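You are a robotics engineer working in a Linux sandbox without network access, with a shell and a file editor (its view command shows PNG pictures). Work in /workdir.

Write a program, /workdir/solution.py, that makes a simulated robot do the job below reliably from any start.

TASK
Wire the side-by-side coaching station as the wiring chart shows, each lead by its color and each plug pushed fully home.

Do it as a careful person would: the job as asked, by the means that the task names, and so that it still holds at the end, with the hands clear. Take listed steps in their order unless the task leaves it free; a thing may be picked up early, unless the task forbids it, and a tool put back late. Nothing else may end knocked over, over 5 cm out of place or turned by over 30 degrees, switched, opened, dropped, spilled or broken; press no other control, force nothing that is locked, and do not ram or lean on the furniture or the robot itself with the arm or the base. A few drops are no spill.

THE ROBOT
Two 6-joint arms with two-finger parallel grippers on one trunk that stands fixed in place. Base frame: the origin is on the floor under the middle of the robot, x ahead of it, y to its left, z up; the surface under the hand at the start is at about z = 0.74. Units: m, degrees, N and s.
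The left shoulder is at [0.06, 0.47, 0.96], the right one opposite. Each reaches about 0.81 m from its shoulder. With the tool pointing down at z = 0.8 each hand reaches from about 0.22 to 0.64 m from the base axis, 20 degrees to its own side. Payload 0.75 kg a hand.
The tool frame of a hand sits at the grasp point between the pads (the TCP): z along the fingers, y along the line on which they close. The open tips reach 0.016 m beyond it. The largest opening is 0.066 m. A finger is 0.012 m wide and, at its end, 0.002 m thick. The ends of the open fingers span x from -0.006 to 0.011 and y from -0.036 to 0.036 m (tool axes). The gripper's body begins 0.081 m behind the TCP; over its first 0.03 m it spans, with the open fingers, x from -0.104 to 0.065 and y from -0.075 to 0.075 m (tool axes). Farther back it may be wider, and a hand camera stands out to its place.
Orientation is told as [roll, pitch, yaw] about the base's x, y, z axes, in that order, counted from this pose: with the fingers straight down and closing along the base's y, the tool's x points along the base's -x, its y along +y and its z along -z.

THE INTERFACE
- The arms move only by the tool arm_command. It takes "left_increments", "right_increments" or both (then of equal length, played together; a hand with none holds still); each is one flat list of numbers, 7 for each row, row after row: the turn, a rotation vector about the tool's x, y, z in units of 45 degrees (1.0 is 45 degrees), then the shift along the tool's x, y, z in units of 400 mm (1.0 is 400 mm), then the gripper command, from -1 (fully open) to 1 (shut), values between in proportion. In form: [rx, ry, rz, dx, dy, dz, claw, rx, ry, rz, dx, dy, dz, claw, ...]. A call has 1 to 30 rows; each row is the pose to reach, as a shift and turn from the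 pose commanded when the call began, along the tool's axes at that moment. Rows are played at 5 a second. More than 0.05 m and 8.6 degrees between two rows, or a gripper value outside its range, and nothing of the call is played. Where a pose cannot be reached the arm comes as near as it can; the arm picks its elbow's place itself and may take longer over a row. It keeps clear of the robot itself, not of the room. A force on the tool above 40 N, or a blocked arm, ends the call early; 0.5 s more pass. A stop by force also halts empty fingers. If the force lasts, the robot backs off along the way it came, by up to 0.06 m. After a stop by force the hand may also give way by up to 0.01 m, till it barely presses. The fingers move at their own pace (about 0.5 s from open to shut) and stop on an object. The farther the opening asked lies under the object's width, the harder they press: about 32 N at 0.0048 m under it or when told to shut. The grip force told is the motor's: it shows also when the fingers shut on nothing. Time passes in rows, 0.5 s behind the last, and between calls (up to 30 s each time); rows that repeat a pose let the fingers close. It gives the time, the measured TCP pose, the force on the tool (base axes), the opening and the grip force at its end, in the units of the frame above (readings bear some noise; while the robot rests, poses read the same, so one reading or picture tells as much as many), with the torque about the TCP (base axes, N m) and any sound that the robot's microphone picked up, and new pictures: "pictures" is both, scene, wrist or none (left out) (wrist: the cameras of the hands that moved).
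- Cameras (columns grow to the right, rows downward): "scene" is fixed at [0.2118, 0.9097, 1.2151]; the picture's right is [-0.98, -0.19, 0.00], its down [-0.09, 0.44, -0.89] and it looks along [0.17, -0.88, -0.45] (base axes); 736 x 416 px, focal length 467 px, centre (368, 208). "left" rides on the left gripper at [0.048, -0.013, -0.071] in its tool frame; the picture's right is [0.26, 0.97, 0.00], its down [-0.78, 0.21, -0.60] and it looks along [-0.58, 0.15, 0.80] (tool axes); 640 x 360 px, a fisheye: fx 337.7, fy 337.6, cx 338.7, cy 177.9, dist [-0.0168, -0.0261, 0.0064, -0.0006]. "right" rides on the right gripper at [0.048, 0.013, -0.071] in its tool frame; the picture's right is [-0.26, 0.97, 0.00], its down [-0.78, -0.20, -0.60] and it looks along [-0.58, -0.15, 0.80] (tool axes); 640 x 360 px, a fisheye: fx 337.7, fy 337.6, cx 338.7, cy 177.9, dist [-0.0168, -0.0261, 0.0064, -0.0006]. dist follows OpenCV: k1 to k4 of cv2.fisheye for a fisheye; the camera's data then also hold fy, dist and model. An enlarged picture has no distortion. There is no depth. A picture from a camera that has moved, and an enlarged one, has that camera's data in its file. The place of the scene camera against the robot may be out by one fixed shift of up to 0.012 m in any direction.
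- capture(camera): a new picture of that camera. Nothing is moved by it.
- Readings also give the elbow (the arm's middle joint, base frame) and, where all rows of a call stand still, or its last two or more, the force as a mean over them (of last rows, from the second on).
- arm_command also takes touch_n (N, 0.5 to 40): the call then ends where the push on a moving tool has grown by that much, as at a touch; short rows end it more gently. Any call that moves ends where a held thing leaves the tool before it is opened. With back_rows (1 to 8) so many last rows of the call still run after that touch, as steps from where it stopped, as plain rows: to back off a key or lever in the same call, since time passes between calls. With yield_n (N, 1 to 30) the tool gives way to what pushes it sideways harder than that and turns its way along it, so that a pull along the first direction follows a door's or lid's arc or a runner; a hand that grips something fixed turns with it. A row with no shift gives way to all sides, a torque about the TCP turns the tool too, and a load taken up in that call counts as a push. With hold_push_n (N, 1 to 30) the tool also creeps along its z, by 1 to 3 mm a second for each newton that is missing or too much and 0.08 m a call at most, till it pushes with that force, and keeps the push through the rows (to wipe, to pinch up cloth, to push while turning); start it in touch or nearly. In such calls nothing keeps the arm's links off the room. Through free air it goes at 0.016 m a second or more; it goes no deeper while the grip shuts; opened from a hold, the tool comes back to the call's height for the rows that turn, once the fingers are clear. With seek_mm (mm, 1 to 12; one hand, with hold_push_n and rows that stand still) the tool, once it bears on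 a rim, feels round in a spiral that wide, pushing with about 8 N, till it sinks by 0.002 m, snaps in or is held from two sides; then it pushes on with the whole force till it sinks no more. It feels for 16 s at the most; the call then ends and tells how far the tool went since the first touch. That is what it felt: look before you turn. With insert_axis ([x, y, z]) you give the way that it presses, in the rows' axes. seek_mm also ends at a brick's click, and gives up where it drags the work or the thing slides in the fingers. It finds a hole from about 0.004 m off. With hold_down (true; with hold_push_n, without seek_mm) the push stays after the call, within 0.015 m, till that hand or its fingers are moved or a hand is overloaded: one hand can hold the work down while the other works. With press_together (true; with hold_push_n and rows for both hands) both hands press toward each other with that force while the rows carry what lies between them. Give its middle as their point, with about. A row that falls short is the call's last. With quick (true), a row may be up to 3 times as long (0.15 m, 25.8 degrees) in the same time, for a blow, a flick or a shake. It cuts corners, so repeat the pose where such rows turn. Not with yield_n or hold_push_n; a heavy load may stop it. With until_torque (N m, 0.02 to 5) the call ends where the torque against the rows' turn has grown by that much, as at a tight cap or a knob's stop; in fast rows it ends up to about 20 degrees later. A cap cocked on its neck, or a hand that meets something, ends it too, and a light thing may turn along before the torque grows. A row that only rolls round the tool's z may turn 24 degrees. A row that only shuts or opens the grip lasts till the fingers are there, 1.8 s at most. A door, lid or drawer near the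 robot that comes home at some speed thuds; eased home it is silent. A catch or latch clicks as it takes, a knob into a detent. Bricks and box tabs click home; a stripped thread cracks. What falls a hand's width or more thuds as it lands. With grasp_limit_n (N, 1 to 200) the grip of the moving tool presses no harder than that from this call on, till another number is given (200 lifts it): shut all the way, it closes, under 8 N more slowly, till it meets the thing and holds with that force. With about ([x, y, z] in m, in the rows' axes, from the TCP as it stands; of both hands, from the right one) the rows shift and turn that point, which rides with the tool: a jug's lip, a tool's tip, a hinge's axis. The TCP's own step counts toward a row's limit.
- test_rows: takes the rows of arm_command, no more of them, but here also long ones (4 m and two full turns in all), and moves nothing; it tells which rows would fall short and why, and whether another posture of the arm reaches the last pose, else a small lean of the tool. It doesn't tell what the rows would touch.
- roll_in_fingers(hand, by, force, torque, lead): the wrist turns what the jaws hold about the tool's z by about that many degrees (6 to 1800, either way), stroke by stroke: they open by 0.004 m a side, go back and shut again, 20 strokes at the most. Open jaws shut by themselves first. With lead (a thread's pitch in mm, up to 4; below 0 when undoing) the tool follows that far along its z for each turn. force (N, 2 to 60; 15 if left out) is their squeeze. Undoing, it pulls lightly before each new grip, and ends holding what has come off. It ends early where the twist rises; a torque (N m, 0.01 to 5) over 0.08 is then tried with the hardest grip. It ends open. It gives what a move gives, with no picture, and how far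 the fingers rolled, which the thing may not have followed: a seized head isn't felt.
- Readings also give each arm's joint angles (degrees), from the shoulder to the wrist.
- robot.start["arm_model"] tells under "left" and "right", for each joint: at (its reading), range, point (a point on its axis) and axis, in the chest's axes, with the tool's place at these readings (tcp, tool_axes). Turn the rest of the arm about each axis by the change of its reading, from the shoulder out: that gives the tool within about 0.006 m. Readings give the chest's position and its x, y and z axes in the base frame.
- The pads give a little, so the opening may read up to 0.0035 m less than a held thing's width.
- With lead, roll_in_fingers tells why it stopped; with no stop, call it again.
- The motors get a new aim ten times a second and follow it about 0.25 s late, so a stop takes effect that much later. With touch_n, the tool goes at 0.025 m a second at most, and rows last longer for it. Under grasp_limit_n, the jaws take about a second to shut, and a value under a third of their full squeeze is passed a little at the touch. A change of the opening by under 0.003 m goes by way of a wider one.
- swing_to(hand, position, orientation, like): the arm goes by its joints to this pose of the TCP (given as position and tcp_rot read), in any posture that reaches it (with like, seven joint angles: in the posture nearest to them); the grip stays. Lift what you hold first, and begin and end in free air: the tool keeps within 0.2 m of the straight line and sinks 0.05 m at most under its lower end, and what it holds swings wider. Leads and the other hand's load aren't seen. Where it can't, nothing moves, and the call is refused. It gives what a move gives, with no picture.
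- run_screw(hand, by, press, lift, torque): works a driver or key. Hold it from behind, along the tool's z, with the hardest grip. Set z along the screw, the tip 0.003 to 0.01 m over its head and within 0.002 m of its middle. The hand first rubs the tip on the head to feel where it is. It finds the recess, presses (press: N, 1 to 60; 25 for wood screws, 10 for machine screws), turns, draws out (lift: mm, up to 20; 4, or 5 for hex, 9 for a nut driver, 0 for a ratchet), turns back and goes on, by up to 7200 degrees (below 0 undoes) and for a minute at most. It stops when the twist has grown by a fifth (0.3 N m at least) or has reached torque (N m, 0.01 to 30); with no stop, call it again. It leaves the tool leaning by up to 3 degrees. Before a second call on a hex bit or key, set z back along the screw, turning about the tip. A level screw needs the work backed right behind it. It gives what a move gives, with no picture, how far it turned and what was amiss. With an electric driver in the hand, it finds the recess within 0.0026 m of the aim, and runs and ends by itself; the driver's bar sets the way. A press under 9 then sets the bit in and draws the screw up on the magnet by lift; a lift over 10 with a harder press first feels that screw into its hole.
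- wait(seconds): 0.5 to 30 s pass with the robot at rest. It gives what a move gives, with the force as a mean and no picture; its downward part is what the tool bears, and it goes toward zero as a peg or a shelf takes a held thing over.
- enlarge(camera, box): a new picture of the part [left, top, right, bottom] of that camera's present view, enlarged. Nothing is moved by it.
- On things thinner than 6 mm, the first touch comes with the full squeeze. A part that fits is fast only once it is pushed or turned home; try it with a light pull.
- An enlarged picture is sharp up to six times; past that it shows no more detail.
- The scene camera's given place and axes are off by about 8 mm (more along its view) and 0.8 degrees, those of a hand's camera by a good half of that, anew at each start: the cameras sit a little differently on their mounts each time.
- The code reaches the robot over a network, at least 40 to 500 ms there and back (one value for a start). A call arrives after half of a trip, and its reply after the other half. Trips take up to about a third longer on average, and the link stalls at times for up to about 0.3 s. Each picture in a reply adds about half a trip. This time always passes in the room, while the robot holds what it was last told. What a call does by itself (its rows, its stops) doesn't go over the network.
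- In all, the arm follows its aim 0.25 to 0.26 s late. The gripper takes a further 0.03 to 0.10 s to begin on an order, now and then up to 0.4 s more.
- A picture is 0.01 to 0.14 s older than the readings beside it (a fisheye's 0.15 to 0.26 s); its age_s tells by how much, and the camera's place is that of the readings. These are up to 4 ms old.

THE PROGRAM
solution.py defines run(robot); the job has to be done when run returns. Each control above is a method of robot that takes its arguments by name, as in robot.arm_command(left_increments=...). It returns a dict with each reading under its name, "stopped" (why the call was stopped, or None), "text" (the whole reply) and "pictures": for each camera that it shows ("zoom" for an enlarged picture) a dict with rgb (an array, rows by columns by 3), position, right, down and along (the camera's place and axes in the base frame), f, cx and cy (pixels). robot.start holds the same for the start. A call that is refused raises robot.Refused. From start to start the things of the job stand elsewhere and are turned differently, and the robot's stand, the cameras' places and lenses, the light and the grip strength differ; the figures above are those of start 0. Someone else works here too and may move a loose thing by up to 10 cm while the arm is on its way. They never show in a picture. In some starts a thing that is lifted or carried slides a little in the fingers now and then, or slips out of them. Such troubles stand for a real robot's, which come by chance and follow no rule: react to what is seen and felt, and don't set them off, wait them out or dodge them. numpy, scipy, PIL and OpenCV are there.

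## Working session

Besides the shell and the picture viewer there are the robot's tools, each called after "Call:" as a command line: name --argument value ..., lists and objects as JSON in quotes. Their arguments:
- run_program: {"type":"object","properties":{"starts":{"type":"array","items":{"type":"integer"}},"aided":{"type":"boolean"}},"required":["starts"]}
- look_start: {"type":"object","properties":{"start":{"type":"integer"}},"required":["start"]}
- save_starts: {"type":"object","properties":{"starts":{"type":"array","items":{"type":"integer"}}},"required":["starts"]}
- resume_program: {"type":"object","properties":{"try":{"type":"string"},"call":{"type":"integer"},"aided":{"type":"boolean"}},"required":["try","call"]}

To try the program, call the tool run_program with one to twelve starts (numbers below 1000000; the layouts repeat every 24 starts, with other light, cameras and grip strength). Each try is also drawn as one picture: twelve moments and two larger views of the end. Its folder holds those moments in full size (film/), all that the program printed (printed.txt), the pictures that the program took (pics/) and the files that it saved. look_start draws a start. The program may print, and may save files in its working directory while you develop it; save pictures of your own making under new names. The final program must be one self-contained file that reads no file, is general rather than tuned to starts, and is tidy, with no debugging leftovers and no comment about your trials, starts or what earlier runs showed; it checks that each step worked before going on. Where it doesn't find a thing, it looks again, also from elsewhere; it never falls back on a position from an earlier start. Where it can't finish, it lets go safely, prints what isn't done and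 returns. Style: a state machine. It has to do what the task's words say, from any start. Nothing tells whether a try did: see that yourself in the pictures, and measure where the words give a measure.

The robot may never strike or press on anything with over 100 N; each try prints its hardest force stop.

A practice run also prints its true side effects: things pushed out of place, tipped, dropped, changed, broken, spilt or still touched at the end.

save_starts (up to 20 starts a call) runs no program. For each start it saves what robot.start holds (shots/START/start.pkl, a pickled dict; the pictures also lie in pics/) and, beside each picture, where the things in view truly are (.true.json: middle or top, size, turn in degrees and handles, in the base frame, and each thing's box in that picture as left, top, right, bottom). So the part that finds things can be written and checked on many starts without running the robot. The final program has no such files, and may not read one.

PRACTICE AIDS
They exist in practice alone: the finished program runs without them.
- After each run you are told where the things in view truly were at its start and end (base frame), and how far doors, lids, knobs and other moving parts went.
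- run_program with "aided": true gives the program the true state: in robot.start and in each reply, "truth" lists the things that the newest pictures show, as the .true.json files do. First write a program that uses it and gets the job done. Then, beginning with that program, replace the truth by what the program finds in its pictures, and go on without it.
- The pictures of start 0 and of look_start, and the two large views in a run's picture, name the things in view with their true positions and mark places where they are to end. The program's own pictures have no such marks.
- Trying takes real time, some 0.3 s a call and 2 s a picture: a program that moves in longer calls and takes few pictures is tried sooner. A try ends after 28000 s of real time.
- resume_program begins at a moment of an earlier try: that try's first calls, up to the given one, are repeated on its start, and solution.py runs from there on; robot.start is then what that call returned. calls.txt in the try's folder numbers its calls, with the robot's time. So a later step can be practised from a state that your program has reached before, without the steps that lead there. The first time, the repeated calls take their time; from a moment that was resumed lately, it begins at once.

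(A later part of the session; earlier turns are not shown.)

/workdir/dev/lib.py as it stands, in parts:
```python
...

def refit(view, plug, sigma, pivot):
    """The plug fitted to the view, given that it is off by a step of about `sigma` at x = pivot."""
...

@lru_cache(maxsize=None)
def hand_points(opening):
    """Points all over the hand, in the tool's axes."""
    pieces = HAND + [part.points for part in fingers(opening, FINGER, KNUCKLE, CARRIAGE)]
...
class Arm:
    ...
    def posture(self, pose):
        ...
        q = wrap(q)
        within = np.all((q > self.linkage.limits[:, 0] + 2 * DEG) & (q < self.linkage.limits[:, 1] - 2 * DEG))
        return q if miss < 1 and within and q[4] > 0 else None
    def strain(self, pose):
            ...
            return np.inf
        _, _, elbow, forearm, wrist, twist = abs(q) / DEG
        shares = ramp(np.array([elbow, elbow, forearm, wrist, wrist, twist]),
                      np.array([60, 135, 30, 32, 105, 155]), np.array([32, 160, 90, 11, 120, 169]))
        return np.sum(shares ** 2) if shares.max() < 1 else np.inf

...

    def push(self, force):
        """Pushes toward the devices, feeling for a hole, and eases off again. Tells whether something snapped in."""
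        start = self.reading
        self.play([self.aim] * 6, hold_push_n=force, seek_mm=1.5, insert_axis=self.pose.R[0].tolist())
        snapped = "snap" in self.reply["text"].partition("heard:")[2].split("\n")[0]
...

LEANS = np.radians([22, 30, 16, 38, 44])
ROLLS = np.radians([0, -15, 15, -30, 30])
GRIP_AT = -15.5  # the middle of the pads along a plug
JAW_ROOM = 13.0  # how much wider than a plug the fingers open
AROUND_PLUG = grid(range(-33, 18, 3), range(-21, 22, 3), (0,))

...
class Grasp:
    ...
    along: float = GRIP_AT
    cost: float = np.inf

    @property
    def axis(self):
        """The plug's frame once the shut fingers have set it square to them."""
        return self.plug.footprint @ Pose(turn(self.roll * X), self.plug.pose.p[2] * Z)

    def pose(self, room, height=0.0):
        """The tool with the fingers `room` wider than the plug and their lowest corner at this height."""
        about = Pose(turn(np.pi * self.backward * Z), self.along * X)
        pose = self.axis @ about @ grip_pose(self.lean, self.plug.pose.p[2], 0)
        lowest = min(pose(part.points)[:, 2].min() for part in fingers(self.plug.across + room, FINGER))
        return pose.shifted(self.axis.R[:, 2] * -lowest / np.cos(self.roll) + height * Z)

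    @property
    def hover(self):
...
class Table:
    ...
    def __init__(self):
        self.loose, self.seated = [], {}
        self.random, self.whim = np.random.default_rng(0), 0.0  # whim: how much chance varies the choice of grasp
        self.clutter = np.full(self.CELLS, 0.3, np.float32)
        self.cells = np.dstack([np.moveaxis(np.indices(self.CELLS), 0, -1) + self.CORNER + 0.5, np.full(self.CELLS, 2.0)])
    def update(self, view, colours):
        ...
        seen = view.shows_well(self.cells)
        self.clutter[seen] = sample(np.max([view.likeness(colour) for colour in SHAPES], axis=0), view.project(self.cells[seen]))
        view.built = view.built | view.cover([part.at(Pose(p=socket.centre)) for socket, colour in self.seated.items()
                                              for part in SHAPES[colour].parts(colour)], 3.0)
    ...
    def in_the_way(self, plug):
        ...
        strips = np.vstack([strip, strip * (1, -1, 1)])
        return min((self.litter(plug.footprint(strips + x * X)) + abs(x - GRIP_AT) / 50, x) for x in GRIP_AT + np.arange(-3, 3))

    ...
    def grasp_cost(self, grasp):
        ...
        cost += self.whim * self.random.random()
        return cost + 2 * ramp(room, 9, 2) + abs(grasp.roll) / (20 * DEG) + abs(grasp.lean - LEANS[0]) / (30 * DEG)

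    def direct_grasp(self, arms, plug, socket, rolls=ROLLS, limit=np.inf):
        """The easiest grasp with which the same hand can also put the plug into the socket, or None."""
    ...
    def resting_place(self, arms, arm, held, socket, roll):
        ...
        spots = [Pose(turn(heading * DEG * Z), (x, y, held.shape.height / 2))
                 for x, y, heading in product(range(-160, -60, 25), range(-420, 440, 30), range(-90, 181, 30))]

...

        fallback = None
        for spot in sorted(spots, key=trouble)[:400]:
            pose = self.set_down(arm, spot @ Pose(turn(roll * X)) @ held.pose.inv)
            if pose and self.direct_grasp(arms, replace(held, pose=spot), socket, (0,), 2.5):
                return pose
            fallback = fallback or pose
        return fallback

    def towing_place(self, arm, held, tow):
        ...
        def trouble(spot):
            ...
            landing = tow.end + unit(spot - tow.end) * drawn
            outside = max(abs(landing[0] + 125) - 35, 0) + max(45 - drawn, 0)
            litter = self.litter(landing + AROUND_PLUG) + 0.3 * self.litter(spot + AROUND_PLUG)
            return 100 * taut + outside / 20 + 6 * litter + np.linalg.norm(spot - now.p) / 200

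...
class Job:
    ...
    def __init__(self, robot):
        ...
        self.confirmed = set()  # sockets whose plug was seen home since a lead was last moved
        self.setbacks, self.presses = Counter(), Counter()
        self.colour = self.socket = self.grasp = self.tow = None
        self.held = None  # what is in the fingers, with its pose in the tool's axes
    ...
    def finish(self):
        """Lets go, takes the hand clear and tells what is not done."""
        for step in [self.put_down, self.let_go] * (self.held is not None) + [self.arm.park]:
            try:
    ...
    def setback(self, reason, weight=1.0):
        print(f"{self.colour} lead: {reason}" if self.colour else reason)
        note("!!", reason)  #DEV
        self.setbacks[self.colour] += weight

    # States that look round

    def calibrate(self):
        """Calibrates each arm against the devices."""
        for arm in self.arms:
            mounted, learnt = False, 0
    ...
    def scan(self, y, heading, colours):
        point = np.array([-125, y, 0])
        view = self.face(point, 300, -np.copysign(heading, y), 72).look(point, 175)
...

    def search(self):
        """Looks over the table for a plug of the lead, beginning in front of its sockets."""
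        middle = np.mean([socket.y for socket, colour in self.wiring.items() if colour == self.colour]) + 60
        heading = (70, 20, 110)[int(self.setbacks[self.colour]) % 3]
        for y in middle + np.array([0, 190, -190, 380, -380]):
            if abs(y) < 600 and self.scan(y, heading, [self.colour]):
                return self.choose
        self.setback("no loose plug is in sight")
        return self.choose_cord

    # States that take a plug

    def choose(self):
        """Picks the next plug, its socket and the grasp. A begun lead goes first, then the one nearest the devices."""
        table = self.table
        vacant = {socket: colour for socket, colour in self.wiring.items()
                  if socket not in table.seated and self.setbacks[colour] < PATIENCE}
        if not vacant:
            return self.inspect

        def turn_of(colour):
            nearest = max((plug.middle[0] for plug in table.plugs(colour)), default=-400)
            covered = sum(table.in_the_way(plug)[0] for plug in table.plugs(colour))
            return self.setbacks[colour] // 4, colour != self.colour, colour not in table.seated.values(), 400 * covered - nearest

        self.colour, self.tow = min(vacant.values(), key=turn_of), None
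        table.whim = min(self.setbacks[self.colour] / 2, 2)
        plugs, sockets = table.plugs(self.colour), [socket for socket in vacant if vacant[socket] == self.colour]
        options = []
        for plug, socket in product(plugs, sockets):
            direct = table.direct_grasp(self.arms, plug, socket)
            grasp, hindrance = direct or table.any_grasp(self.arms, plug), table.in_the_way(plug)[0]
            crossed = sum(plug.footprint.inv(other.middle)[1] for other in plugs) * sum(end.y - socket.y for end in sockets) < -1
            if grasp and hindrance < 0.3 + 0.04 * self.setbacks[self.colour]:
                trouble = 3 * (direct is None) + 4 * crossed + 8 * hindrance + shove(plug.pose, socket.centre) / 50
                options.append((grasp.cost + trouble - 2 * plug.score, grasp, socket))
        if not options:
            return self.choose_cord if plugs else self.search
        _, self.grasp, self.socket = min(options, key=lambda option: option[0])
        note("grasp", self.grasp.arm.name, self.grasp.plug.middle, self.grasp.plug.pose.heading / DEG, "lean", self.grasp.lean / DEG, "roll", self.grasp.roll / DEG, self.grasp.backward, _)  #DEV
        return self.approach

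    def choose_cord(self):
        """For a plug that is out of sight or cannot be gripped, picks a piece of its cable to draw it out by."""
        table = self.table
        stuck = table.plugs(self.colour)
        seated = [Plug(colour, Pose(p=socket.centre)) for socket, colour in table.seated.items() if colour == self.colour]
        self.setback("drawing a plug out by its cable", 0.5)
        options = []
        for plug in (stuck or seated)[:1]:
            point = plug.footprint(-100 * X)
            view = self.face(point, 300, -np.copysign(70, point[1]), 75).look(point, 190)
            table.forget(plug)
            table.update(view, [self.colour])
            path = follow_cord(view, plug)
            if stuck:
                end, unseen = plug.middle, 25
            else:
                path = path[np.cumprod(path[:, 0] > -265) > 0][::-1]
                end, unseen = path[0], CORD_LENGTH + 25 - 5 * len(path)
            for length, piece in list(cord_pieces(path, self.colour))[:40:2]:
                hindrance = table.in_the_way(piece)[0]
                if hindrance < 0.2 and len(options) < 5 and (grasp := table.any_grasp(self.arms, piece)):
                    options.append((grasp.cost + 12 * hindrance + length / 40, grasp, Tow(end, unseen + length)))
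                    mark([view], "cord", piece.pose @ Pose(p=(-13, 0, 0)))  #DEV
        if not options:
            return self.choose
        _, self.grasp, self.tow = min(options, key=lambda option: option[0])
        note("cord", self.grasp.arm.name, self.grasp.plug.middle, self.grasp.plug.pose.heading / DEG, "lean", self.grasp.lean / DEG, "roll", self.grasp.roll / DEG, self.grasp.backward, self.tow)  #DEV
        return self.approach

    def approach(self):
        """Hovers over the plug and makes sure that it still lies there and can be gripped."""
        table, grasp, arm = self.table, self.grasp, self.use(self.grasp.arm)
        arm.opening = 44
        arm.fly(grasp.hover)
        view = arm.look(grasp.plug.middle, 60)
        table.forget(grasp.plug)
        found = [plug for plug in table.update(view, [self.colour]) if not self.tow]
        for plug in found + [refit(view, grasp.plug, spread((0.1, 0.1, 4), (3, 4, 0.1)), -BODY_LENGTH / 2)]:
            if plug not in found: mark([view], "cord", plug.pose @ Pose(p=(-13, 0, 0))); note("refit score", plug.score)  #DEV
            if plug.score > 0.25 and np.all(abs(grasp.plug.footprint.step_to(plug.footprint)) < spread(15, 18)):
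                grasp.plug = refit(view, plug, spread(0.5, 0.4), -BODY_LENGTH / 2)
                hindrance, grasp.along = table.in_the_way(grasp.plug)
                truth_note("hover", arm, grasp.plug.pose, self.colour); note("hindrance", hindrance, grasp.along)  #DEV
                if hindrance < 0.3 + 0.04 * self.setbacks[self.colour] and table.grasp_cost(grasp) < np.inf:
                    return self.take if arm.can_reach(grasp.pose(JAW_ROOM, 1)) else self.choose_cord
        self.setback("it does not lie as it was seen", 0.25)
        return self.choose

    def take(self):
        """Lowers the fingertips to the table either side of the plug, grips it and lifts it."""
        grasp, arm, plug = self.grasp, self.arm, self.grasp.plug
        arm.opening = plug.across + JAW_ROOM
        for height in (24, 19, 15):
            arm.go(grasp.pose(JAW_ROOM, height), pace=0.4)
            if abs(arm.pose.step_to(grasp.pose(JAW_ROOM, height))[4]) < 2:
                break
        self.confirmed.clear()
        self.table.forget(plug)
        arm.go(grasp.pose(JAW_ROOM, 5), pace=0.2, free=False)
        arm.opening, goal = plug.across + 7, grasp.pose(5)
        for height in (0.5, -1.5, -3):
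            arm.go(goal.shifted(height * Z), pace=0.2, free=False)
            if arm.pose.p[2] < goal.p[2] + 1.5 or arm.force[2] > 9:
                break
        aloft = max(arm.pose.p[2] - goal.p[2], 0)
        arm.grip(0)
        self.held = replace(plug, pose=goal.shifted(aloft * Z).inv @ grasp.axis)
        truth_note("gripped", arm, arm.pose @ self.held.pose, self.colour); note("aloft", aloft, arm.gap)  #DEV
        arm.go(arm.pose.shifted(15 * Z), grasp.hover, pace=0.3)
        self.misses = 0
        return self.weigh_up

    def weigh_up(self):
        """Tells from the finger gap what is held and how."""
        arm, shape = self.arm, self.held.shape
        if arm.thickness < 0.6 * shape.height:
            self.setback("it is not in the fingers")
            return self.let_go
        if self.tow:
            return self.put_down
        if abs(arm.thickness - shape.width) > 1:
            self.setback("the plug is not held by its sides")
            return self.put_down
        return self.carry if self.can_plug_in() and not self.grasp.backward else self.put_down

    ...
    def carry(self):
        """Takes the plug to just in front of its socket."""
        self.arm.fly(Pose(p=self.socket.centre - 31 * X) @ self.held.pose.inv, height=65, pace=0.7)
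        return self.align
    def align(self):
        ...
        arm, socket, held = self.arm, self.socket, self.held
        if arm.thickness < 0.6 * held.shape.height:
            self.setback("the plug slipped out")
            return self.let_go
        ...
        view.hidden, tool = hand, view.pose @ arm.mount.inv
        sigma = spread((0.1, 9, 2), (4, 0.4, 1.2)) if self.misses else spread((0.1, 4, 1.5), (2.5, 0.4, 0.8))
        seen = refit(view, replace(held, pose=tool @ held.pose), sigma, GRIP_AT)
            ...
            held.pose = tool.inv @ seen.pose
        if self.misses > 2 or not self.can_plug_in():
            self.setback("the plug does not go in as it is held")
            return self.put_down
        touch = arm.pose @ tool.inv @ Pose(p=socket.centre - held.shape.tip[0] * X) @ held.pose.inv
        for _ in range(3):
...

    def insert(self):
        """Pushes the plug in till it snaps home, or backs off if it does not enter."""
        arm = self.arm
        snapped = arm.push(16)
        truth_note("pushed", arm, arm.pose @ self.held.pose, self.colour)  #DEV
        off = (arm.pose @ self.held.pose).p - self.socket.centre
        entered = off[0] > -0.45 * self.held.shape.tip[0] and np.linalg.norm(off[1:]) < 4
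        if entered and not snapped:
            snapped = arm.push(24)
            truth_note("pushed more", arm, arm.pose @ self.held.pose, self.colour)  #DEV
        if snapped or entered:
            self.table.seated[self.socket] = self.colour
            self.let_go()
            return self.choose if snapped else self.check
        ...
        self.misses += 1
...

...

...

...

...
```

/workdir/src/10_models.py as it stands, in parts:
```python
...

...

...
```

View /workdir/v/a.png

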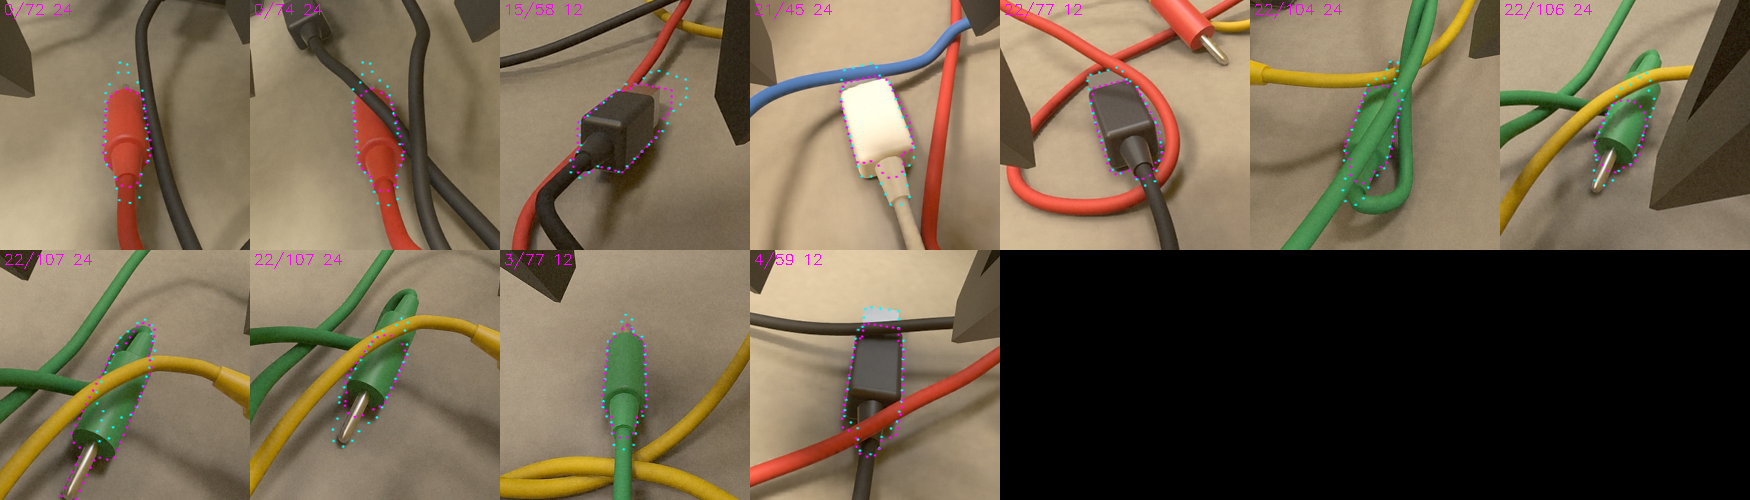

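```bash
cd /workdir && cp -r src dev/src_v2 && grep -h -A3 " aloft" runs/012*/log.txt | grep -E "aloft|gap" | sed -E 's/.*aloft/A/; s/.* gap ([0-9.]+).*/ \1/' | tr -d '\n' | sed 's/A/\n/g' | awk '{printf "%s:%s>%s  ", $1,$2,$3}' | fold -w 240; cd dev; cat > e1.py <<'E'
from ed import *
sub('20_view.py',"""        return ramp(r, -0.35, -0.75) * plain
""","""        return ramp(r, -0.35, -0.75) * plain * ramp(b - r, 0.95, 0.65)
""")
sub('40_plugs.py',"""    @property
    def on_side(self):""","""    @property
    def pitch(self):
        return -np.arcsin(self.pose.R[2, 0])

    @property
    def reversed(self):
        return replace(self, pose=self.pose @ Pose(turn(np.pi * Z), -BODY_LENGTH * X))

    @property
    def on_side(self):""")
sub('40_plugs.py',"return abs(self.pose.R[2, 1]) > 0.7","return abs(self.pose.R[2, 1]) > abs(self.pose.R[2, 2])")
sub('40_plugs.py',"""    @property
    def footprint(self):""","""    @property
    def upright(self):
        return self.shape.width if self.on_side else self.shape.height

    @property
    def footprint(self):""")
func('40_plugs.py','plug_at','''
def judged(view, plug):
    """The plug with its score marked down for gaps in its body, a tip of the body's colour or no cable behind it."""
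    unseen = view.hidden | view.built
    behind = unseen | view.cover([plug.parts[0].at(plug.pose)], 0.5)

    def share(points, mask, otherwise):
        uv = view.project(plug.pose(points))
        return np.where(sample(mask, uv, 255) == 0, sample(view.likeness(plug.colour), uv), otherwise).mean(axis=-1)

    bends = np.swapaxes(turn(grid((0,), (-25, 0, 25), range(-45, 46, 5)) * DEG), 1, 2)
    body = share(grid(range(-23, -2, 2), (-3, 0, 3), (-2, 2)), unseen, 0.8)
    tip = share(np.outer(np.linspace(0.55, 0.95, 5) * plug.shape.tip[0], X), behind, 0.2)
    tail = share(-(BODY_LENGTH + BOOT_LENGTH) * X - np.outer(range(2, 13), X) @ bends, behind, 0.7).max()
    gaps = 0.1 * (1 - body) - 0.08 if plug.colour in ("black", "white") else 0.4 * (1 - body)
    return replace(plug, score=plug.score - gaps - (0.08 if plug.colour == "white" else 0.25) * tip - 0.2 * (1 - tail))


def slid(view, plug, rough=False):
    """The plug, shifted and turned a little on the table to where it fits the view best."""
    frame = Pose(plug.footprint.R, plug.middle)
    within = frame.inv @ plug.pose
    parts = [part.at(within) for part in plug.parts]
    if rough:
        pose, score = Match(view, parts, frame, (2.0,), 4).search(spread((0, 0, 6), (5, 2, 0)), 100, (0.4,))
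    else:
        pose, score = Match(view, parts, frame, (0.8, 2), 2).search(spread((0, 0, 4), (2.5, 1.2, 0)), 240, (0.5, 0.3, 0.15))
    return replace(plug, pose=pose @ within, score=score)


def clearest(plugs):
    return sorted(plugs, key=lambda plug: -plug.score)


def plug_at(view, colour, spot):
    """The plug that, lying at about this spot, fits the view best."""
    shape, guesses = SHAPES[colour], []
    ways = [(0, shape.height)] + [(np.pi / 2, shape.width)] * (shape.width > shape.height + 3)
    for heading, (roll, height) in product(np.arange(0, 360, 20) * DEG, ways):
        pose = Pose(turn(heading * Z), np.r_[spot[:2], height / 2]) @ Pose(turn(roll * X), BODY_LENGTH / 2 * X)
        guesses.append(slid(view, Plug(colour, pose), rough=True))
    plugs = clearest(slid(view, guess) for guess in clearest(guesses)[:2 * len(ways) + 1])
    return clearest(judged(view, plug) for plug in plugs + [slid(view, plugs[0].reversed)])[0]


def propped(view, plug):
    """The plug as it fits a close view best: lying flat, or standing on its tip with its cable holding it up."""
    corners, plugs = np.vstack([part.points for part in plug.parts]) + BODY_LENGTH / 2 * X, []
    for pitch in np.radians([0, 10, 17, 24, 32, 42]):
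        R = turn(pitch * plug.footprint.R[:, 1]) @ plug.pose.R
        middle = view.on_level(view.project([plug.middle]), -min(corners @ R[2]))[0]
        plugs.append(slid(view, replace(plug, pose=Pose(R, middle + R[:, 0] * BODY_LENGTH / 2))))
    return max(plugs, key=lambda plug: plug.score - 0.1 * abs(plug.pitch) ** 0.5)
''')
func('40_plugs.py','find_plugs','''
def find_plugs(view, colour):
    """The plugs of that colour that lie on the table in this view, the clearest first."""
    plugs = []
    for plug in clearest(plug_at(view, colour, spot) for spot in thick_spots(view, colour)):
        whole = view.shows(plug.pose(np.outer((-BODY_LENGTH - BOOT_LENGTH, -BODY_LENGTH / 2, 6), X))).all()
        if whole and plug.score > 0.39 and all(np.linalg.norm(plug.middle - other.middle) > 12 for other in plugs):
            plugs.append(plug)
    return plugs
''')
sub('40_plugs.py','''def seated_plug(''','''def held_plug(view, plug):
    """The plug as the view shows it in the fingers, where it may sit tilted or the wrong way round."""
    about, sigma = Pose(p=-BODY_LENGTH / 2 * X), spread((0.1, 5, 1.5), (3, 0.4, 1.3))
    tilted = [replace(plug, pose=plug.pose @ about.moved(spread((0, pitch, 0), 0)) @ about.inv) for pitch in (0, -13, 13, 26)]
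    fits = [judged(view, refit(view, guess, sigma, about.p[0])) for guess in tilted + [plug.reversed]]
    note("    fits", np.array([fit.score for fit in fits]))  #DEV
    return max(fits, key=lambda fit: fit.score - min(0.25 * np.linalg.norm(plug.pose.step_to(fit.pose)[:3]), 0.12))


def seated_plug(''')
sub('40_plugs.py',"""    @property
    def parts(self):
        return self.shape.parts(self.colour)""","""    @property
    def parts(self):
        return self.shape.parts(self.colour)""")
sub('10_models.py','''@dataclass
class Shape:''','''@dataclass(frozen=True)
class Shape:''')
sub('10_models.py','''    def parts(self, colour):
        length, radius''','''    @lru_cache(maxsize=None)
    def parts(self, colour):
        length, radius''')
sub('50_kin.py',"""        return q, np.linalg.norm(miss)


""","""        return q, np.linalg.norm(miss)

""")
E
python e1.py && bash build.sh && cat t9.py
```

```text
:>  1.65:15.0>15.0  0.12:2.0>2.0  0.3:16.1>15.0  1.64:13.9>13.8  0.47:13.9>13.9  0.57:10.5>10.5  0.66:10.5>10.5  1.22:10.5>10.7  0.04:10.5>10.5  0.2:10.5>10.5  0.76:10.7>10.5  0.61:10.5>10.5  0.43:14.0>14.0  0.53:0.0>0.0  1.41:13.9>13.9  1.
04:10.4>10.3  0.17:10.7>11.1  3.12:10.5>10.4  1.46:15.9>14.0  1.13:10.5>10.5  3.29:1.8>1.7  1.51:10.6>10.6  1.21:10.4>10.4  1.32:10.4>10.4  0.65:13.9>13.9  1.29:13.9>13.9  0.77:10.5>10.5  0.6:10.5>10.5  0.43:2.0>2.0  0.52:14.8>14.8  0.58:15
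.0>14.8  0.45:13.9>13.9  0.43:2.2>2.2  0.6:0.0>0.0  0.73:11.9>11.9  0.79:2.9>2.9  1.44:11.9>11.9  0.66:11.8>11.8  0.33:14.0>13.9  0.55:13.9>13.9  0.64:13.9>13.9  0.81:10.5>10.5  0.33:10.5>10.5  1.4:10.5>10.5  1.4:10.1>10.1  1.51:14.0>13.6  
1.04:13.6>13.6  5.71:15.0>15.0  4.09:16.4>2.4  3.17:16.8>5.3  0.88:14.7>14.7  1.52:10.5>10.5  1.44:2.4>2.1  6.11:15.4>14.0  0.41:11.9>11.9  1.02:11.9>11.9  1.34:2.1>2.1  0.52:1.8>1.8  0.84:10.6>10.6  1.3:10.4>10.4  0.44:2.6>2.6  1.31:10.6>1
0.6  0.78:10.6>10.6  4.11:0.0>0.0  1.09:13.9>13.9  1.28:1.9>1.9  1.2:13.9>13.9  1.17:2.7>2.7  1.04:10.6>10.6  1.56:2.6>2.6  1.08:10.6>10.6  0.18:14.1>14.1  0.61:2.4>2.4  0.65:2.4>2.4  1.25:1.9>1.9  0.92:14.1>14.1  1.27:2.9>2.9  1.22:15.0>15
.0  0.58:14.9>14.9  0.93:0.0>0.0  8.86:0.0>0.0  4.32:10.6>10.6  0.19:10.6>10.6  0.26:10.3>10.3  0:10.6>10.6  1.01:13.7>13.7  0.77:14.1>14.1  0:10.3>10.3  0.64:10.3>10.3  1.21:10.3>10.3  1.16:14.8>14.8  0.22:2.3>2.3  0.51:15.6>14.8  0.92:14.
1>14.1  0:13.7>13.7  1.35:2.7>2.7  1.21:10.6>10.6  1.17:2.7>2.7  1.08:1.5>1.5  0.32:10.6>10.6  1.24:10.3>10.3  1.21:10.6>10.6  1.4:10.6>10.6  1.32:10.4>10.4  0.6:10.6>10.6  1.15:10.6>10.6  1.23:16.2>14.6  1.46:14.0>14.0  0.67:14.0>14.0  1.3
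6:14.0>14.0  0.69:14.0>14.0  0.54:14.0>14.0  0.66:14.0>14.0  0.38:14.0>14.0  1.21:14.0>14.0  1.03:16.8>14.6  0.39:14.0>14.0  0.28:14.0>14.0  0.82:2.8>2.8  0.8:15.1>16.2  0.86:15.1>15.1  0.9:16.0>15.4  from util import *
import re
for s in (0,3,4,15,16,17,21,22):
    r=f'011_start{s}';t=Table();t0=time.time()
    v=loadview(r,11);g=BEHIND_DEVICES
    ch=find_chart(v,g,spread((3,1,5),(25,80,10)));v=loadview(r,12);ch=find_chart(v,ch,spread(1,5))
    L=[];lib.note=lambda *a:L.append(a);w=read_wiring(v,ch);print(s,w is not None,[(a[2],a[3]) and float((a[2]+a[3])/2) for a in L],'worst',max(min(np.linalg.norm(a[1]-i) for i in INKS.values()) for a in L).round(2))
    t0=time.time()
    for n in range(13,18):
        v=loadview(r,n);v.built=v.cover(DEVICES,2.0);t.update(v,SHAPES)
    print('  ',round(time.time()-t0,1),' '.join(c+':'+','.join('(%d %d %.2f)'%(*p.middle[:2],p.score) for p in t.loose if p.colour==c) for c in SHAPES))
```

```bash
cd /workdir/dev && cat > e2.py <<'E'
from ed import *
# ---- arm
sub('60_arm.py',"self.linkage.limits[:, 0] + 2 * DEG) & (q < self.linkage.limits[:, 1] - 2 * DEG))","self.linkage.limits[:, 0]) & (q < self.linkage.limits[:, 1]))")
sub('60_arm.py',"""        _, _, elbow, forearm, wrist, twist = abs(q) / DEG
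        shares = ramp(np.array([elbow, elbow, forearm, wrist, wrist, twist]),
                      np.array([60, 135, 30, 32, 105, 155]), np.array([32, 160, 90, 11, 120, 169]))
""","""        shoulder, (elbow, forearm, wrist, twist) = q[1] / DEG, abs(q[2:]) / DEG
        shares = np.array([ramp(shoulder, 61, 68.5), ramp(elbow, 60, 32), ramp(elbow, 135, 160), ramp(forearm, 30, 90),
                           ramp(wrist, 32, 11), ramp(wrist, 105, 120), ramp(twist, 155, 169)])
""")
sub('60_arm.py',"def push(self, force):","def push(self, force, seek):")
sub('60_arm.py',"seek_mm=1.5","seek_mm=seek")
# ---- plan
sub('70_plan.py',"LEANS = np.radians([22, 30, 16, 38, 44])","LEANS = np.radians([22, 30, 16, 38, 46])")
sub('70_plan.py',"ROLLS = np.radians([0, -15, 15, -30, 30])","""ROLLS = np.radians([0, -12, 12, -22, 22, -30, 30])
SLANT = np.radians([2.2, 0, 1.5])  # half of the roll and yaw that a socket's play allows a plug""")
func('70_plan.py','axis','''
    def axis(self):
        """The plug's frame once the shut fingers have set it square to them."""
        return Pose(self.plug.footprint.R @ turn(self.plug.pitch * Y) @ turn(self.roll * X), self.plug.pose.p)
''')
func('70_plan.py','pose','''
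    def pose(self, room, height=0.0):
        """The tool this high above where its fingers, `room` wider than the plug, reach down round it."""
        about = Pose(turn(np.pi * self.backward * Z), self.along * X)
        pose = self.axis @ about @ grip_pose(self.lean, self.plug.upright / 2, 0)
        lowest = min(pose(part.points)[:, 2].min() for part in fingers(self.plug.across + room, FINGER))
        return pose.shifted(self.axis.R[:, 2] * max(-lowest, 0) / self.axis.R[2, 2] + height * Z)
''')
sub('70_plan.py',"""        self.loose, self.seated = [], {}
""","""        self.loose, self.seated = [], {}
        self.failed = []  # plugs as they lay when a try at taking them failed
""")
sub('70_plan.py',"""        self.clutter[seen] = sample(np.max([view.likeness(colour) for colour in SHAPES], axis=0), view.project(self.cells[seen]))
""","""        things = np.max([view.likeness(colour) * (SHADOW_OR_THING if colour == "black" else 1) for colour in SHAPES], axis=0)
        self.clutter[seen] = sample(things, view.project(self.cells[seen]))
""")
sub('70_plan.py',"AROUND_PLUG =","""SHADOW_OR_THING = 0.6  # how much a black patch on the table counts as clutter
AROUND_PLUG =""")
func('70_plan.py','plugs','''
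    def failures(self, plug):
        return sum(other.colour == plug.colour and np.linalg.norm(other.middle - plug.middle) < 15 for other in self.failed)

    def trust(self, plug):
        return plug.score - 0.06 * self.failures(plug)

    def unplugged(self, colour):
        return 2 - list(self.seated.values()).count(colour)

    def plugs(self, colour, least=0.3):
        """The likeliest loose plugs of a lead."""
        likely = [plug for plug in self.loose if plug.colour == colour and self.trust(plug) > least]
        return sorted(likely, key=self.trust, reverse=True)[:self.unplugged(colour)]

    def all_found(self, colour):
        return len(self.plugs(colour, 0.46)) == self.unplugged(colour)

    def buries(self, socket, plugs):
        """How much a plug in this socket would stand in the way of taking these loose ones."""
        return sum(ramp(abs(plug.middle[1] - socket.y), 45, 20) * ramp(plug.middle[0], -150, -50) for plug in plugs)
''')
sub('70_plan.py',"""        return min((self.litter(plug.footprint(strips + x * X)) + abs(x - GRIP_AT) / 50, x) for x in GRIP_AT + np.arange(-3, 3))""",
"""        return min((self.litter(plug.footprint(strips + x * X)) + abs(x - GRIP_AT) / 40, x) for x in GRIP_AT + np.arange(-3, 3))""")
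sub('70_plan.py',"abs(grasp.roll) / (20 * DEG) +","(grasp.roll / (18 * DEG)) ** 2 +")
func('70_plan.py','direct_grasp','''
    def direct_grasp(self, arms, plug, socket, rolls=ROLLS):
        """The easiest grasp with which the same hand can also put the plug into the socket, or None."""
        grasps = []
        for arm, lean in product(arms, LEANS):
            strain = entry_strain(arm, socket, lean)
            for roll in rolls if strain < np.inf else ():
                grasps.append(Grasp(arm, plug, lean, roll))
                grasps[-1].cost = 1.5 * strain + 0.4 * (lean < LEANS[0]) + self.grasp_cost(grasps[-1])
        return min((grasp for grasp in grasps if grasp.cost < np.inf), key=lambda grasp: grasp.cost, default=None)
''')
sub('70_plan.py','''@dataclass
class Grasp:''','''def entry(arm, socket, tool):
    """The strain, and the plug's pose when home, if held by a tool at this pose in its frame.

    Where the socket is at the end of the arm's reach, the plug is slanted a little toward the shoulder.
    """
    options = []
    for share in (0, 1, 2):
        home = Pose(turn(-arm.side * share * SLANT), socket.centre)
        options.append((max(arm.strain(home.shifted(x * X) @ tool) for x in (3, -30)) + 0.4 * share, home))
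    return min(options, key=lambda option: option[0])


@lru_cache(maxsize=None)
def entry_strain(arm, socket, lean):
    return entry(arm, socket, grip_pose(lean, 6))[0]


@dataclass
class Grasp:''')
sub('70_plan.py',"""        fallback = None
        for spot in sorted(spots, key=trouble)[:400]:
            pose = self.set_down(arm, spot @ Pose(turn(roll * X)) @ held.pose.inv)
            if pose and self.direct_grasp(arms, replace(held, pose=spot), socket, (0,), 2.5):
                return pose
            fallback = fallback or pose
        return fallback
""","""        easiest = 1.5 * min(entry_strain(taker, socket, lean) for taker, lean in product(arms, LEANS))
        fallback = None
        for spot in sorted(spots, key=trouble)[:400]:
            pose = self.set_down(arm, spot @ Pose(turn(roll * X)) @ held.pose.inv)
            grasp = pose and self.direct_grasp(arms, replace(held, pose=spot), socket, (0,))
            if grasp and grasp.cost < easiest + 2 + self.whim:
                return pose
            fallback = fallback or pose
        return fallback
""")
sub('70_plan.py',"range(-160, -60, 25), range(-420, 440, 30), range(-90, 181, 30))]","range(-135, -50, 25), range(-420, 440, 30), range(-90, 181, 30))]")
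sub('70_plan.py',"outside = max(abs(landing[0] + 125) - 35, 0) + max(45 - drawn, 0)","outside = max(abs(landing[0] + 130) - 55, 0) + max(40 - drawn, 0)")
sub('70_plan.py',"np.linalg.norm(spot - now.p) / 200","np.linalg.norm(spot - now.p) / 120")
E
python e2.py
cat > /tmp/job.py <<'E'
from ed import *
F='80_job.py'
sub(F,"""        self.setbacks, self.presses = Counter(), Counter()
""","""        self.snapped = set()  # sockets whose plug was heard to snap in
        self.setbacks, self.presses = Counter(), Counter()
        self.last_seen = {}  # colour: where along the devices its loose plug lay before the lead was moved
""")
sub(F,"""        print(f"{self.colour} lead: {reason}" if self.colour else reason)
        note("!!", reason)  #DEV
        self.setbacks[self.colour] += weight
""","""        self.setbacks[self.colour] += weight
        return note("!!", reason)  #DEV
        print(f"{self.colour} lead: {reason}" if self.colour else reason)

    def vacant(self, colour):
        return [socket for socket, wired in self.wiring.items() if wired == colour and socket not in self.table.seated]
""")
sub(F,"point = np.array([-125, y, 0])","point = np.array([-115, y, 0])")
func(F,'search','''
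    def search(self):
        """Looks over the table for the lead's loose plugs, beginning where they were last."""
        middle = self.last_seen.get(self.colour, np.mean([socket.y for socket in self.vacant(self.colour)]) + 60)
        heading = (70, 20, 110)[int(self.setbacks[self.colour]) % 3]
        for y in np.clip(middle + np.array([0, 170, -170, 340, -340]), -520, 520):
            self.scan(y, heading, SHAPES if y == middle else [self.colour])
            if self.table.all_found(self.colour):
                break
        return self.choose_grasp
''')
func(F,'choose','''
    def choose(self):
        """Picks the lead to go on with: a begun one, or one that lies near the devices and on top of the others."""
        table = self.table

        def turn_of(colour):
            plugs, ends = table.plugs(colour), [socket.y for socket, wired in self.wiring.items() if wired == colour]
            others = [plug for other in SHAPES if other != colour for plug in table.plugs(other)]
            burying = sum(table.buries(socket, others) for socket in self.vacant(colour))
            covered = sum(table.in_the_way(plug)[0] for plug in plugs)
            distance = -max((plug.middle[0] for plug in plugs), default=-150)
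            begun = (colour == self.colour) + (table.unplugged(colour) == 1)
            return self.setbacks[colour] // 4, distance + 0.2 * np.ptp(ends) + 150 * (burying + covered - begun)

        leads = [colour for colour in SHAPES if table.unplugged(colour) and self.setbacks[colour] < PATIENCE]
        if not leads:
            return self.inspect
        note("order", *[f"{c}:{turn_of(c)[1]:.0f}" for c in leads])  #DEV
        self.colour, self.tow = min(leads, key=turn_of), None
        table.whim = min(self.setbacks[self.colour] / 2, 2)
        return self.choose_grasp if table.all_found(self.colour) else self.search

    def choose_grasp(self):
        """Picks the plug, its socket and the grasp.

        The plug nearer the devices goes first, as the stiff cable would drag it against them otherwise,
        and into the socket that leaves the cable uncrossed.
        """
        table, options = self.table, []
        plugs, sockets = table.plugs(self.colour), self.vacant(self.colour)
        for plug in plugs:
            others = [other for other in plugs if other is not plug]
            dragging = sum(ramp(other.middle[0], -170, -110) * ramp(other.middle[0] - plug.middle[0], 5, 25) for other in others)
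            hindrance, failures = table.in_the_way(plug)[0], table.failures(plug)
            trouble = 12 * dragging - 4 * table.trust(plug)
            options.append((trouble + 11, plug, None, None))
            for socket in sockets:
                direct = table.direct_grasp(self.arms, plug, socket)
                grasp = direct or table.any_grasp(self.arms, plug)
                crossed = sum(plug.footprint.inv(other.middle)[1] for other in others) * sum(end.y - socket.y for end in sockets) < -1
                if grasp:
                    cost = min(grasp.cost, 4) + 3 * (direct is None) + 4 * crossed + 4 * table.buries(socket, others)
                    options.append((trouble + cost + 8 * hindrance + 5.5 * (failures % 3), plug, grasp, socket))
        _, self.stuck, self.grasp, self.socket = min(options, key=lambda option: option[0], default=(None,) * 4)
        if self.grasp: note("grasp", self.grasp.arm.name, self.grasp.plug.middle, self.grasp.plug.pose.heading / DEG, "lean", self.grasp.lean / DEG, "roll", self.grasp.roll / DEG, self.grasp.backward, _)  #DEV
        return self.approach if self.grasp else self.choose_cord
''')
sub(F,"self.colour = self.socket = self.grasp = self.tow = None","self.colour = self.socket = self.grasp = self.stuck = self.tow = None")
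func(F,'choose_cord','''
    def choose_cord(self):
        """For a plug that is out of sight or cannot be gripped, picks a piece of its cable to draw it out by."""
        table, stuck = self.table, self.stuck
        seated = [Plug(colour, Pose(p=socket.centre)) for socket, colour in table.seated.items() if colour == self.colour]
        self.setback("a plug cannot be gripped where it lies" if stuck else "no loose plug is in sight", 0.5)
        if not stuck and not seated:
            return self.choose
        plug = stuck or seated[0]
        point = plug.footprint((-60 if stuck else -130, 0, 0))
        heading = -np.copysign(70, point[1]) + 40 * table.whim * table.random.uniform(-1, 1)
        view = self.face(point, 300, heading, 75).look(point, 190)
        found = table.update(view, [self.colour])
        if stuck:
            table.failed.append(stuck)
            table.forget(stuck)
            plug = next((other for other in found if np.linalg.norm(other.middle - stuck.middle) < 12), stuck)
            path, end, unseen = follow_cord(view, plug), plug.middle, 25
        else:
            path = follow_cord(view, plug)
            path = path[np.cumprod(path[:, 0] > -265) > 0][::-1]
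            end, unseen = path[0], CORD_LENGTH + 25 - 5 * len(path)
        options = []
        for length, piece in list(cord_pieces(path, self.colour))[:50:2]:
            hindrance = table.in_the_way(piece)[0] + 0.2 * table.failures(piece)
            if hindrance < 0.2 + 0.25 * table.whim and len(options) < 5 and (grasp := table.any_grasp(self.arms, piece)):
                options.append((grasp.cost + 12 * hindrance + length / 30, grasp, Tow(end, unseen + length)))
                mark([view], "cord", piece.pose @ Pose(p=(-13, 0, 0)))  #DEV
        if not options:
            return self.choose
        _, self.grasp, self.tow = min(options, key=lambda option: option[0])
        note("cord", self.grasp.arm.name, self.grasp.plug.middle, self.grasp.plug.pose.heading / DEG, "lean", self.grasp.lean / DEG, "roll", self.grasp.roll / DEG, self.grasp.backward, self.tow)  #DEV
        return self.approach
''')
func(F,'approach','''
    def approach(self):
        """Hovers over the plug and makes sure that it still lies there and can be gripped."""
        table, grasp, arm = self.table, self.grasp, self.use(self.grasp.arm)
        arm.opening, expected = 44, grasp.plug
        arm.fly(grasp.hover)
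        view = arm.look(expected.middle, 60)
        table.forget(expected)
        near = [plug for plug in table.update(view, [self.colour]) if np.linalg.norm(plug.middle - expected.middle) < 25]
        if self.tow or not near:
            plug = refit(view, expected, spread((0.1, 0.1, 4), (3, 4, 0.1)), -BODY_LENGTH / 2)
            near = [plug if self.tow else judged(view, plug)]
            mark([view], "cord", plug.pose @ Pose(p=(-13, 0, 0))); note("refit score", near[0].score)  #DEV
        for plug in near:
            if plug.score > 0.25 and np.all(abs(expected.footprint.step_to(plug.footprint)) < spread(15, 18)):
                grasp.plug = refit(view, plug if self.tow else propped(view, plug), spread(0.5, 0.4), -BODY_LENGTH / 2)
                grasp.along, grasp.covered = table.in_the_way(grasp.plug)[1], crossed_by_cable(view, grasp.plug)
                truth_note("hover", arm, grasp.plug.pose, self.colour); note("hindrance", *table.in_the_way(grasp.plug), "pitch", grasp.plug.pitch / DEG, "covered", grasp.covered)  #DEV
                if table.grasp_cost(grasp) < np.inf and arm.can_reach(grasp.pose(JAW_ROOM, 1)):
                    return self.take
        if all(np.all(abs(expected.footprint.step_to(plug.footprint)) < spread(15, 18)) for plug in near):
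            table.failed.append(expected)
        self.setback("it does not lie as it was seen", 0.25)
        return self.choose
''')
func(F,'take','''
    def take(self):
        """Lowers the fingertips to the table either side of the plug and grips it."""
        grasp, arm, plug, table = self.grasp, self.arm, self.grasp.plug, self.table
        arm.opening = plug.across + JAW_ROOM
        for height in (24, 19, 15):
            arm.go(grasp.pose(JAW_ROOM, height), pace=0.4)
            if abs(arm.pose.step_to(grasp.pose(JAW_ROOM, height))[4]) < 2:
                break
        self.confirmed.clear()
        self.last_seen[self.colour] = plug.middle[1]
        table.loose = [other for other in table.loose if other.colour != self.colour]
        arm.go(grasp.pose(JAW_ROOM, 2.5 if grasp.roll else 5), pace=0.2, free=False)
        room = 3 if grasp.roll else 7  # a rolled hand gets deep enough only with its fingers close together
        arm.opening, goal = plug.across + room, grasp.pose(room)
        if grasp.roll:
            arm.grip(arm.opening)
        for height in (0, -1.5, -3):
            arm.go(goal.shifted(height * Z), pace=0.2, free=False)
            if arm.pose.p[2] < goal.p[2] + 1.2 or arm.force[2] > 9:
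                break
        aloft = max(arm.pose.p[2] - goal.p[2], 0)
        arm.grip(0)
        self.held, self.misses = replace(plug, pose=goal.shifted(aloft * Z).inv @ grasp.axis), 0
        truth_note("gripped", arm, arm.pose @ self.held.pose, self.colour); note("aloft", aloft, arm.gap)  #DEV
        if self.holding and arm.thickness < plug.shape.width + 2.5:
            return self.lift
        table.failed.append(plug)
        self.setback("something else is between the fingers" if self.holding else "the fingers shut on nothing")
        return self.let_go

    @property
    def holding(self):
        return self.held is not None and self.arm.thickness > 0.6 * self.held.shape.height
''')
func(F,'weigh_up','''
    def lift(self):
        """Draws the plug out from under a cable that crosses it, lifts it and sees how it sits in the fingers."""
        arm, grasp, held = self.arm, self.grasp, self.held
        if self.tow:
            arm.go(arm.pose.shifted(20 * Z), pace=0.3)
            return self.put_down if self.holding else self.let_go
        back = -40 * grasp.covered * grasp.plug.footprint.R[:, 0]
        if self.table.clearance(arm.pose.shifted(back), 20) < 2 or arm.strain(grasp.hover.shifted(back)) == np.inf:
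            back = 0 * back
        arm.go(arm.pose.shifted(4 * Z), arm.pose.shifted(back + 12 * Z), grasp.hover.shifted(back), pace=0.3)
        if not self.holding:
            self.table.failed.append(grasp.plug)
            self.setback("the plug slipped out")
            return self.let_go
        if abs(arm.thickness - held.shape.width) > 1:
            self.setback("the plug is not held by its sides")
            return self.put_down
        if not grasp.backward:
            view = arm.look(arm.pose(held.middle), 45)
            view.built = 0 * view.built
            seen = held_plug(view, replace(held, pose=arm.pose @ held.pose))
            mark([view], self.colour, seen.pose); note("lifted", seen.score, held.pose.step_to(arm.pose.inv @ seen.pose) / spread(1, 1)); truth_note("lifted", arm, seen.pose, self.colour)  #DEV
            if seen.score > 0.25:
                held.pose = arm.pose.inv @ seen.pose
        return self.carry if self.find_home() else self.put_down
''')
func(F,'can_plug_in','''
    def find_home(self):
        """Works out the held plug's pose in its socket. Tells whether the hand can bring it there as it holds it."""
        tool = self.held.pose.inv
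        strain, self.home = entry(self.arm, self.socket, tool)
        return strain < np.inf and self.table.clearance(self.home @ tool, 24) > 0.5 and (self.home @ tool)(np.vstack(HAND))[:, 2].min() > 8
''')
sub(F,"self.stuck = self.tow = None","self.stuck = self.tow = self.home = None")
sub(F,"self.arm.fly(Pose(p=self.socket.centre - 31 * X) @ self.held.pose.inv, height=65, pace=0.7)","self.arm.fly(self.home.shifted(-31 * X) @ self.held.pose.inv, height=65, pace=0.7)")
sub(F,"""        if arm.thickness < 0.6 * held.shape.height:
            self.setback("the plug slipped out")""","""        if not self.holding:
            self.setback("the plug slipped out")""")
sub(F,"spread((0.1, 4, 1.5), (2.5, 0.4, 0.8))","spread((0.1, 3, 1.5), (2, 0.4, 0.7))")
sub(F,"if self.misses > 2 or not self.can_plug_in():","if self.misses > (2 if seen.score > 0.36 else 0) or not self.find_home():")
sub(F,"touch = arm.pose @ tool.inv @ Pose(p=socket.centre - held.shape.tip[0] * X) @ held.pose.inv","touch = arm.pose @ tool.inv @ self.home @ Pose(p=-held.shape.tip[0] * X) @ held.pose.inv")
func(F,'insert','''
    def insert(self):
        """Pushes the plug in till it snaps home, or backs off if it does not get there."""
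        arm, socket = self.arm, self.socket
        for force, seek in ((19, 1.5), (24, 4)):
            snapped = arm.push(force, seek)
            truth_note("pushed", arm, arm.pose @ self.held.pose, self.colour)  #DEV
            off = (arm.pose @ self.held.pose).p - socket.centre
            entered = -0.5 * self.held.shape.tip[0] < off[0] < 4 and np.linalg.norm(off[1:]) < 4
            if snapped or not entered:
                break
        if snapped or entered:
            self.table.seated[socket] = self.colour
            self.snapped = self.snapped | {socket} if snapped else self.snapped - {socket}
            self.let_go()
            return self.choose if snapped else self.check
        mark([arm.look(self.socket.centre - 10 * X, 30)], self.colour, arm.pose @ self.held.pose)  #DEV
        arm.go(self.home.shifted(-31 * X) @ self.held.pose.inv, pace=0.2, rest=1)
        self.misses += 1
        return self.align
''')
func(F,'put_down','''
    def put_down(self):
        """Lays down what is held where the plug can be taken better; one held by its flat faces is rolled to tip over."""
        arm, held = self.arm, self.held
        if self.tow:
            pose = self.table.towing_place(arm, held, self.tow)
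        else:
            on_side = not held.shape.round and abs(arm.thickness - held.shape.height) < 1
            roll = on_side * 52 * DEG * self.table.random.choice((-1, 1))
            pose = self.table.resting_place(self.arms, arm, held, self.socket, roll)
        self.setbacks[self.colour] += 0.4
        if pose is None:
            return self.put_back
        self.last_seen[self.colour] = pose.p[1]
        arm.fly(pose.shifted(15 * Z), height=25 if self.tow else 45, pace=0.6)
        arm.go(pose, pace=0.2, free=False)
        return self.let_go

    def put_back(self):
        """Lays what is held back where it was taken."""
        self.table.failed.append(self.grasp.plug)
        self.held = None
        self.arm.fly(self.grasp.pose(JAW_ROOM, 20), height=45, pace=0.4)
        self.arm.go(self.grasp.pose(JAW_ROOM, 4), pace=0.2, free=False)
        return self.let_go
''')
func(F,'let_go','''
    def let_go(self):
        """Opens the fingers a little and takes them clear: a rolled hand sideways first, any other straight up."""
        arm = self.arm
        arm.grip(np.clip(arm.gap + 10, 18, 32))
        self.held, back = None, -arm.pose.R[:, 2]
        if abs(arm.pose.R[2, 1]) > 0.6:
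            arm.shift(25 * back * (1, 1, 0.2), 45 * back + 30 * Z)
        else:
            arm.shift(18 * Z + 4 * back, 30 * back + (90 if self.tow else 30) * Z)
        return self.choose
''')
func(F,'recover','''
    def recover(self):
        """After an interrupted move: lays back what is still held, or else lets go and lifts the hand."""
        if self.holding:
            return self.put_back
        self.let_go()
        return self.choose if self.wiring else self.calibrate
''')
sub(F,"""        self.confirmed.update(other for other, plug in seen.items() if plug.score > 0.33 and plug.pose.p[0] > -1.2)
""","""        for other, plug in seen.items():
            tried = other in self.snapped or self.presses[other]
            if tried and plug.score > 0.33 and plug.pose.p[0] > -0.9 - 0.3 * min(self.presses[other], 2):
                self.confirmed.add(other)
""")
sub(F,"""        del seated[socket]
""","""        del seated[socket]
        self.last_seen[self.colour], self.presses[socket] = socket.y, 0
""")
sub(F,"""        arm.push(20)
""","""        arm.push(24, 4)
""")
sub(F,"for step in [self.put_down, self.let_go] * (self.held is not None) + [self.arm.park]:","for step in [self.put_back] * self.holding + [self.let_go] * (self.arm.opening == 0) + [self.arm.park]:")
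sub('70_plan.py',"""    cost: float = np.inf
""","""    covered: bool = False
    cost: float = np.inf
""")
sub('40_plugs.py','def refit(','''def crossed_by_cable(view, plug):
    """Whether another lead lies across the front half of the plug."""
    places = grid(range(-10, plug.shape.tip[0] + 1), (0,), (plug.upright / 2,))[:, None, None]
    wings = grid(range(-10, 11, 2), (plug.across / 2 + 4,), (0,))[:, None] * np.linspace(-1, 1, 7)[:, None]
    uv = view.project(Pose(plug.footprint.R, plug.pose.p)(places + wings))
    return any(sample(view.likeness(colour), uv).min(axis=2).max() > 0.6 for colour in SHAPES if colour != plug.colour)


def refit(''')
E
cp /tmp/job.py e3.py && python e3.py && bash build.sh && python -m pyflakes lib.py 2>&1 | head; python t9.py
```

```text
python3.13: No module named pyflakes
0 True [-2.25, -1.25, -0.25, -0.75, 0.0, -0.5, 0.0, 0.5, 0.0, 0.25, 0.0, -0.5] worst 0.17
   4.6 green:(-193 461 0.69),(-148 477 0.66) yellow:(-206 351 0.65),(-159 343 0.62) red:(-82 -9 0.73),(-130 -10 0.69) black:(-112 107 0.72),(-160 111 0.64) blue:(-155 -225 0.65),(-107 -228 0.62) white:(-109 -300 0.63),(-61 -302 0.53)
3 True [0.0, 0.25, 0.0, -0.5, 0.0, -0.5, 0.0, 0.5, -0.25, 0.25, 0.0, 0.0] worst 0.17
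   5.0 green:(-139 489 0.72),(-97 466 0.70) yellow:(-18 444 0.73),(24 465 0.73),(-15 371 0.41) red:(-133 2 0.74),(-94 -6 0.74) black:(-202 45 0.71),(-249 36 0.65) blue:(-50 -202 0.65),(-92 -179 0.65) white:(-219 -212 0.63),(-176 -233 0.57)
4 True [0.5, 0.25, 0.25, -0.25, 0.25, -0.25, 0.0, 0.5, 0.0, 0.75, 0.75, 0.75] worst 0.16
   4.7 green:(-53 260 0.69),(-100 253 0.64) yellow:(-63 445 0.75),(-103 418 0.73) red:(-78 -36 0.71),(-34 -26 0.79) black:(-150 -1 0.42),(-203 10 0.65) blue:(-48 -201 0.63),(-81 -187 0.61) white:(-213 -237 0.68)
15 True [0.0, 0.25, 0.5, 0.0, 0.5, 0.0, 0.25, 0.5, -0.25, 0.25, 0.0, 0.0] worst 0.14
   5.3 green:(-243 254 0.63),(-195 253 0.63) yellow:(-72 267 0.74),(-120 265 0.73) red:(-60 27 0.75),(-107 38 0.74) black:(-204 57 0.63),(-252 49 0.58) blue:(-95 -254 0.62),(-143 -263 0.51) white:(-203 -224 0.55)
16 True [-0.75, -0.25, 0.25, -0.25, 0.0, -0.25, 0.0, 0.5, -0.5, 0.0, 0.0, -0.5] worst 0.17
   7.3 green:(-194 436 0.63),(-234 410 0.62) yellow:(-101 368 0.76),(-54 369 0.75) red:(-92 -23 0.68),(-52 5 0.64) black:(-158 48 0.58),(-206 47 0.53) blue:(-103 -180 0.55),(-143 -205 0.56) white:(-55 -313 0.66),(-105 -316 0.58)
17 True [0.0, 0.0, 0.5, -0.25, 0.25, 0.0, 0.0, 0.5, -0.25, 0.0, 0.0, -0.25] worst 0.15
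   6.3 green:(-193 286 0.56),(-233 260 0.53) yellow:(-22 463 0.70),(21 443 0.66) red:(-96 30 0.71),(-55 6 0.69) black:(-159 -34 0.44),(-208 -32 0.64) blue:(-96 -255 0.64),(-51 -272 0.54) white:(-197 -174 0.71),(-243 -162 0.70)
21 True [0.25, -0.25, 0.0, -0.75, -0.5, -0.75, -0.5, 0.0, -0.25, 0.5, 0.75, 0.75] worst 0.16
   4.9 green:(-201 391 0.63) yellow:(-67 450 0.71),(-20 457 0.62) red:(-92 32 0.79),(-46 44 0.79) black:(-166 49 0.68),(-205 21 0.54) blue:(-137 -213 0.66),(-89 -211 0.60) white:(-177 -234 0.73),(-224 -241 0.61)
22 True [-2.0, -1.25, -0.5, -0.75, 0.0, -0.5, 0.0, 0.5, 0.0, 0.25, 0.0, -0.25] worst 0.16
   4.7 green:(-89 471 0.72),(-49 437 0.72) yellow:(-93 357 0.75),(-42 358 0.73) red:(-27 93 0.75),(-71 75 0.74) black:(-300 394 0.42),(-60 -31 0.67),(-107 -34 0.58) blue:(-140 -238 0.61),(-94 -222 0.59) white:(-172 -166 0.71),(-221 -165 0.69)
```

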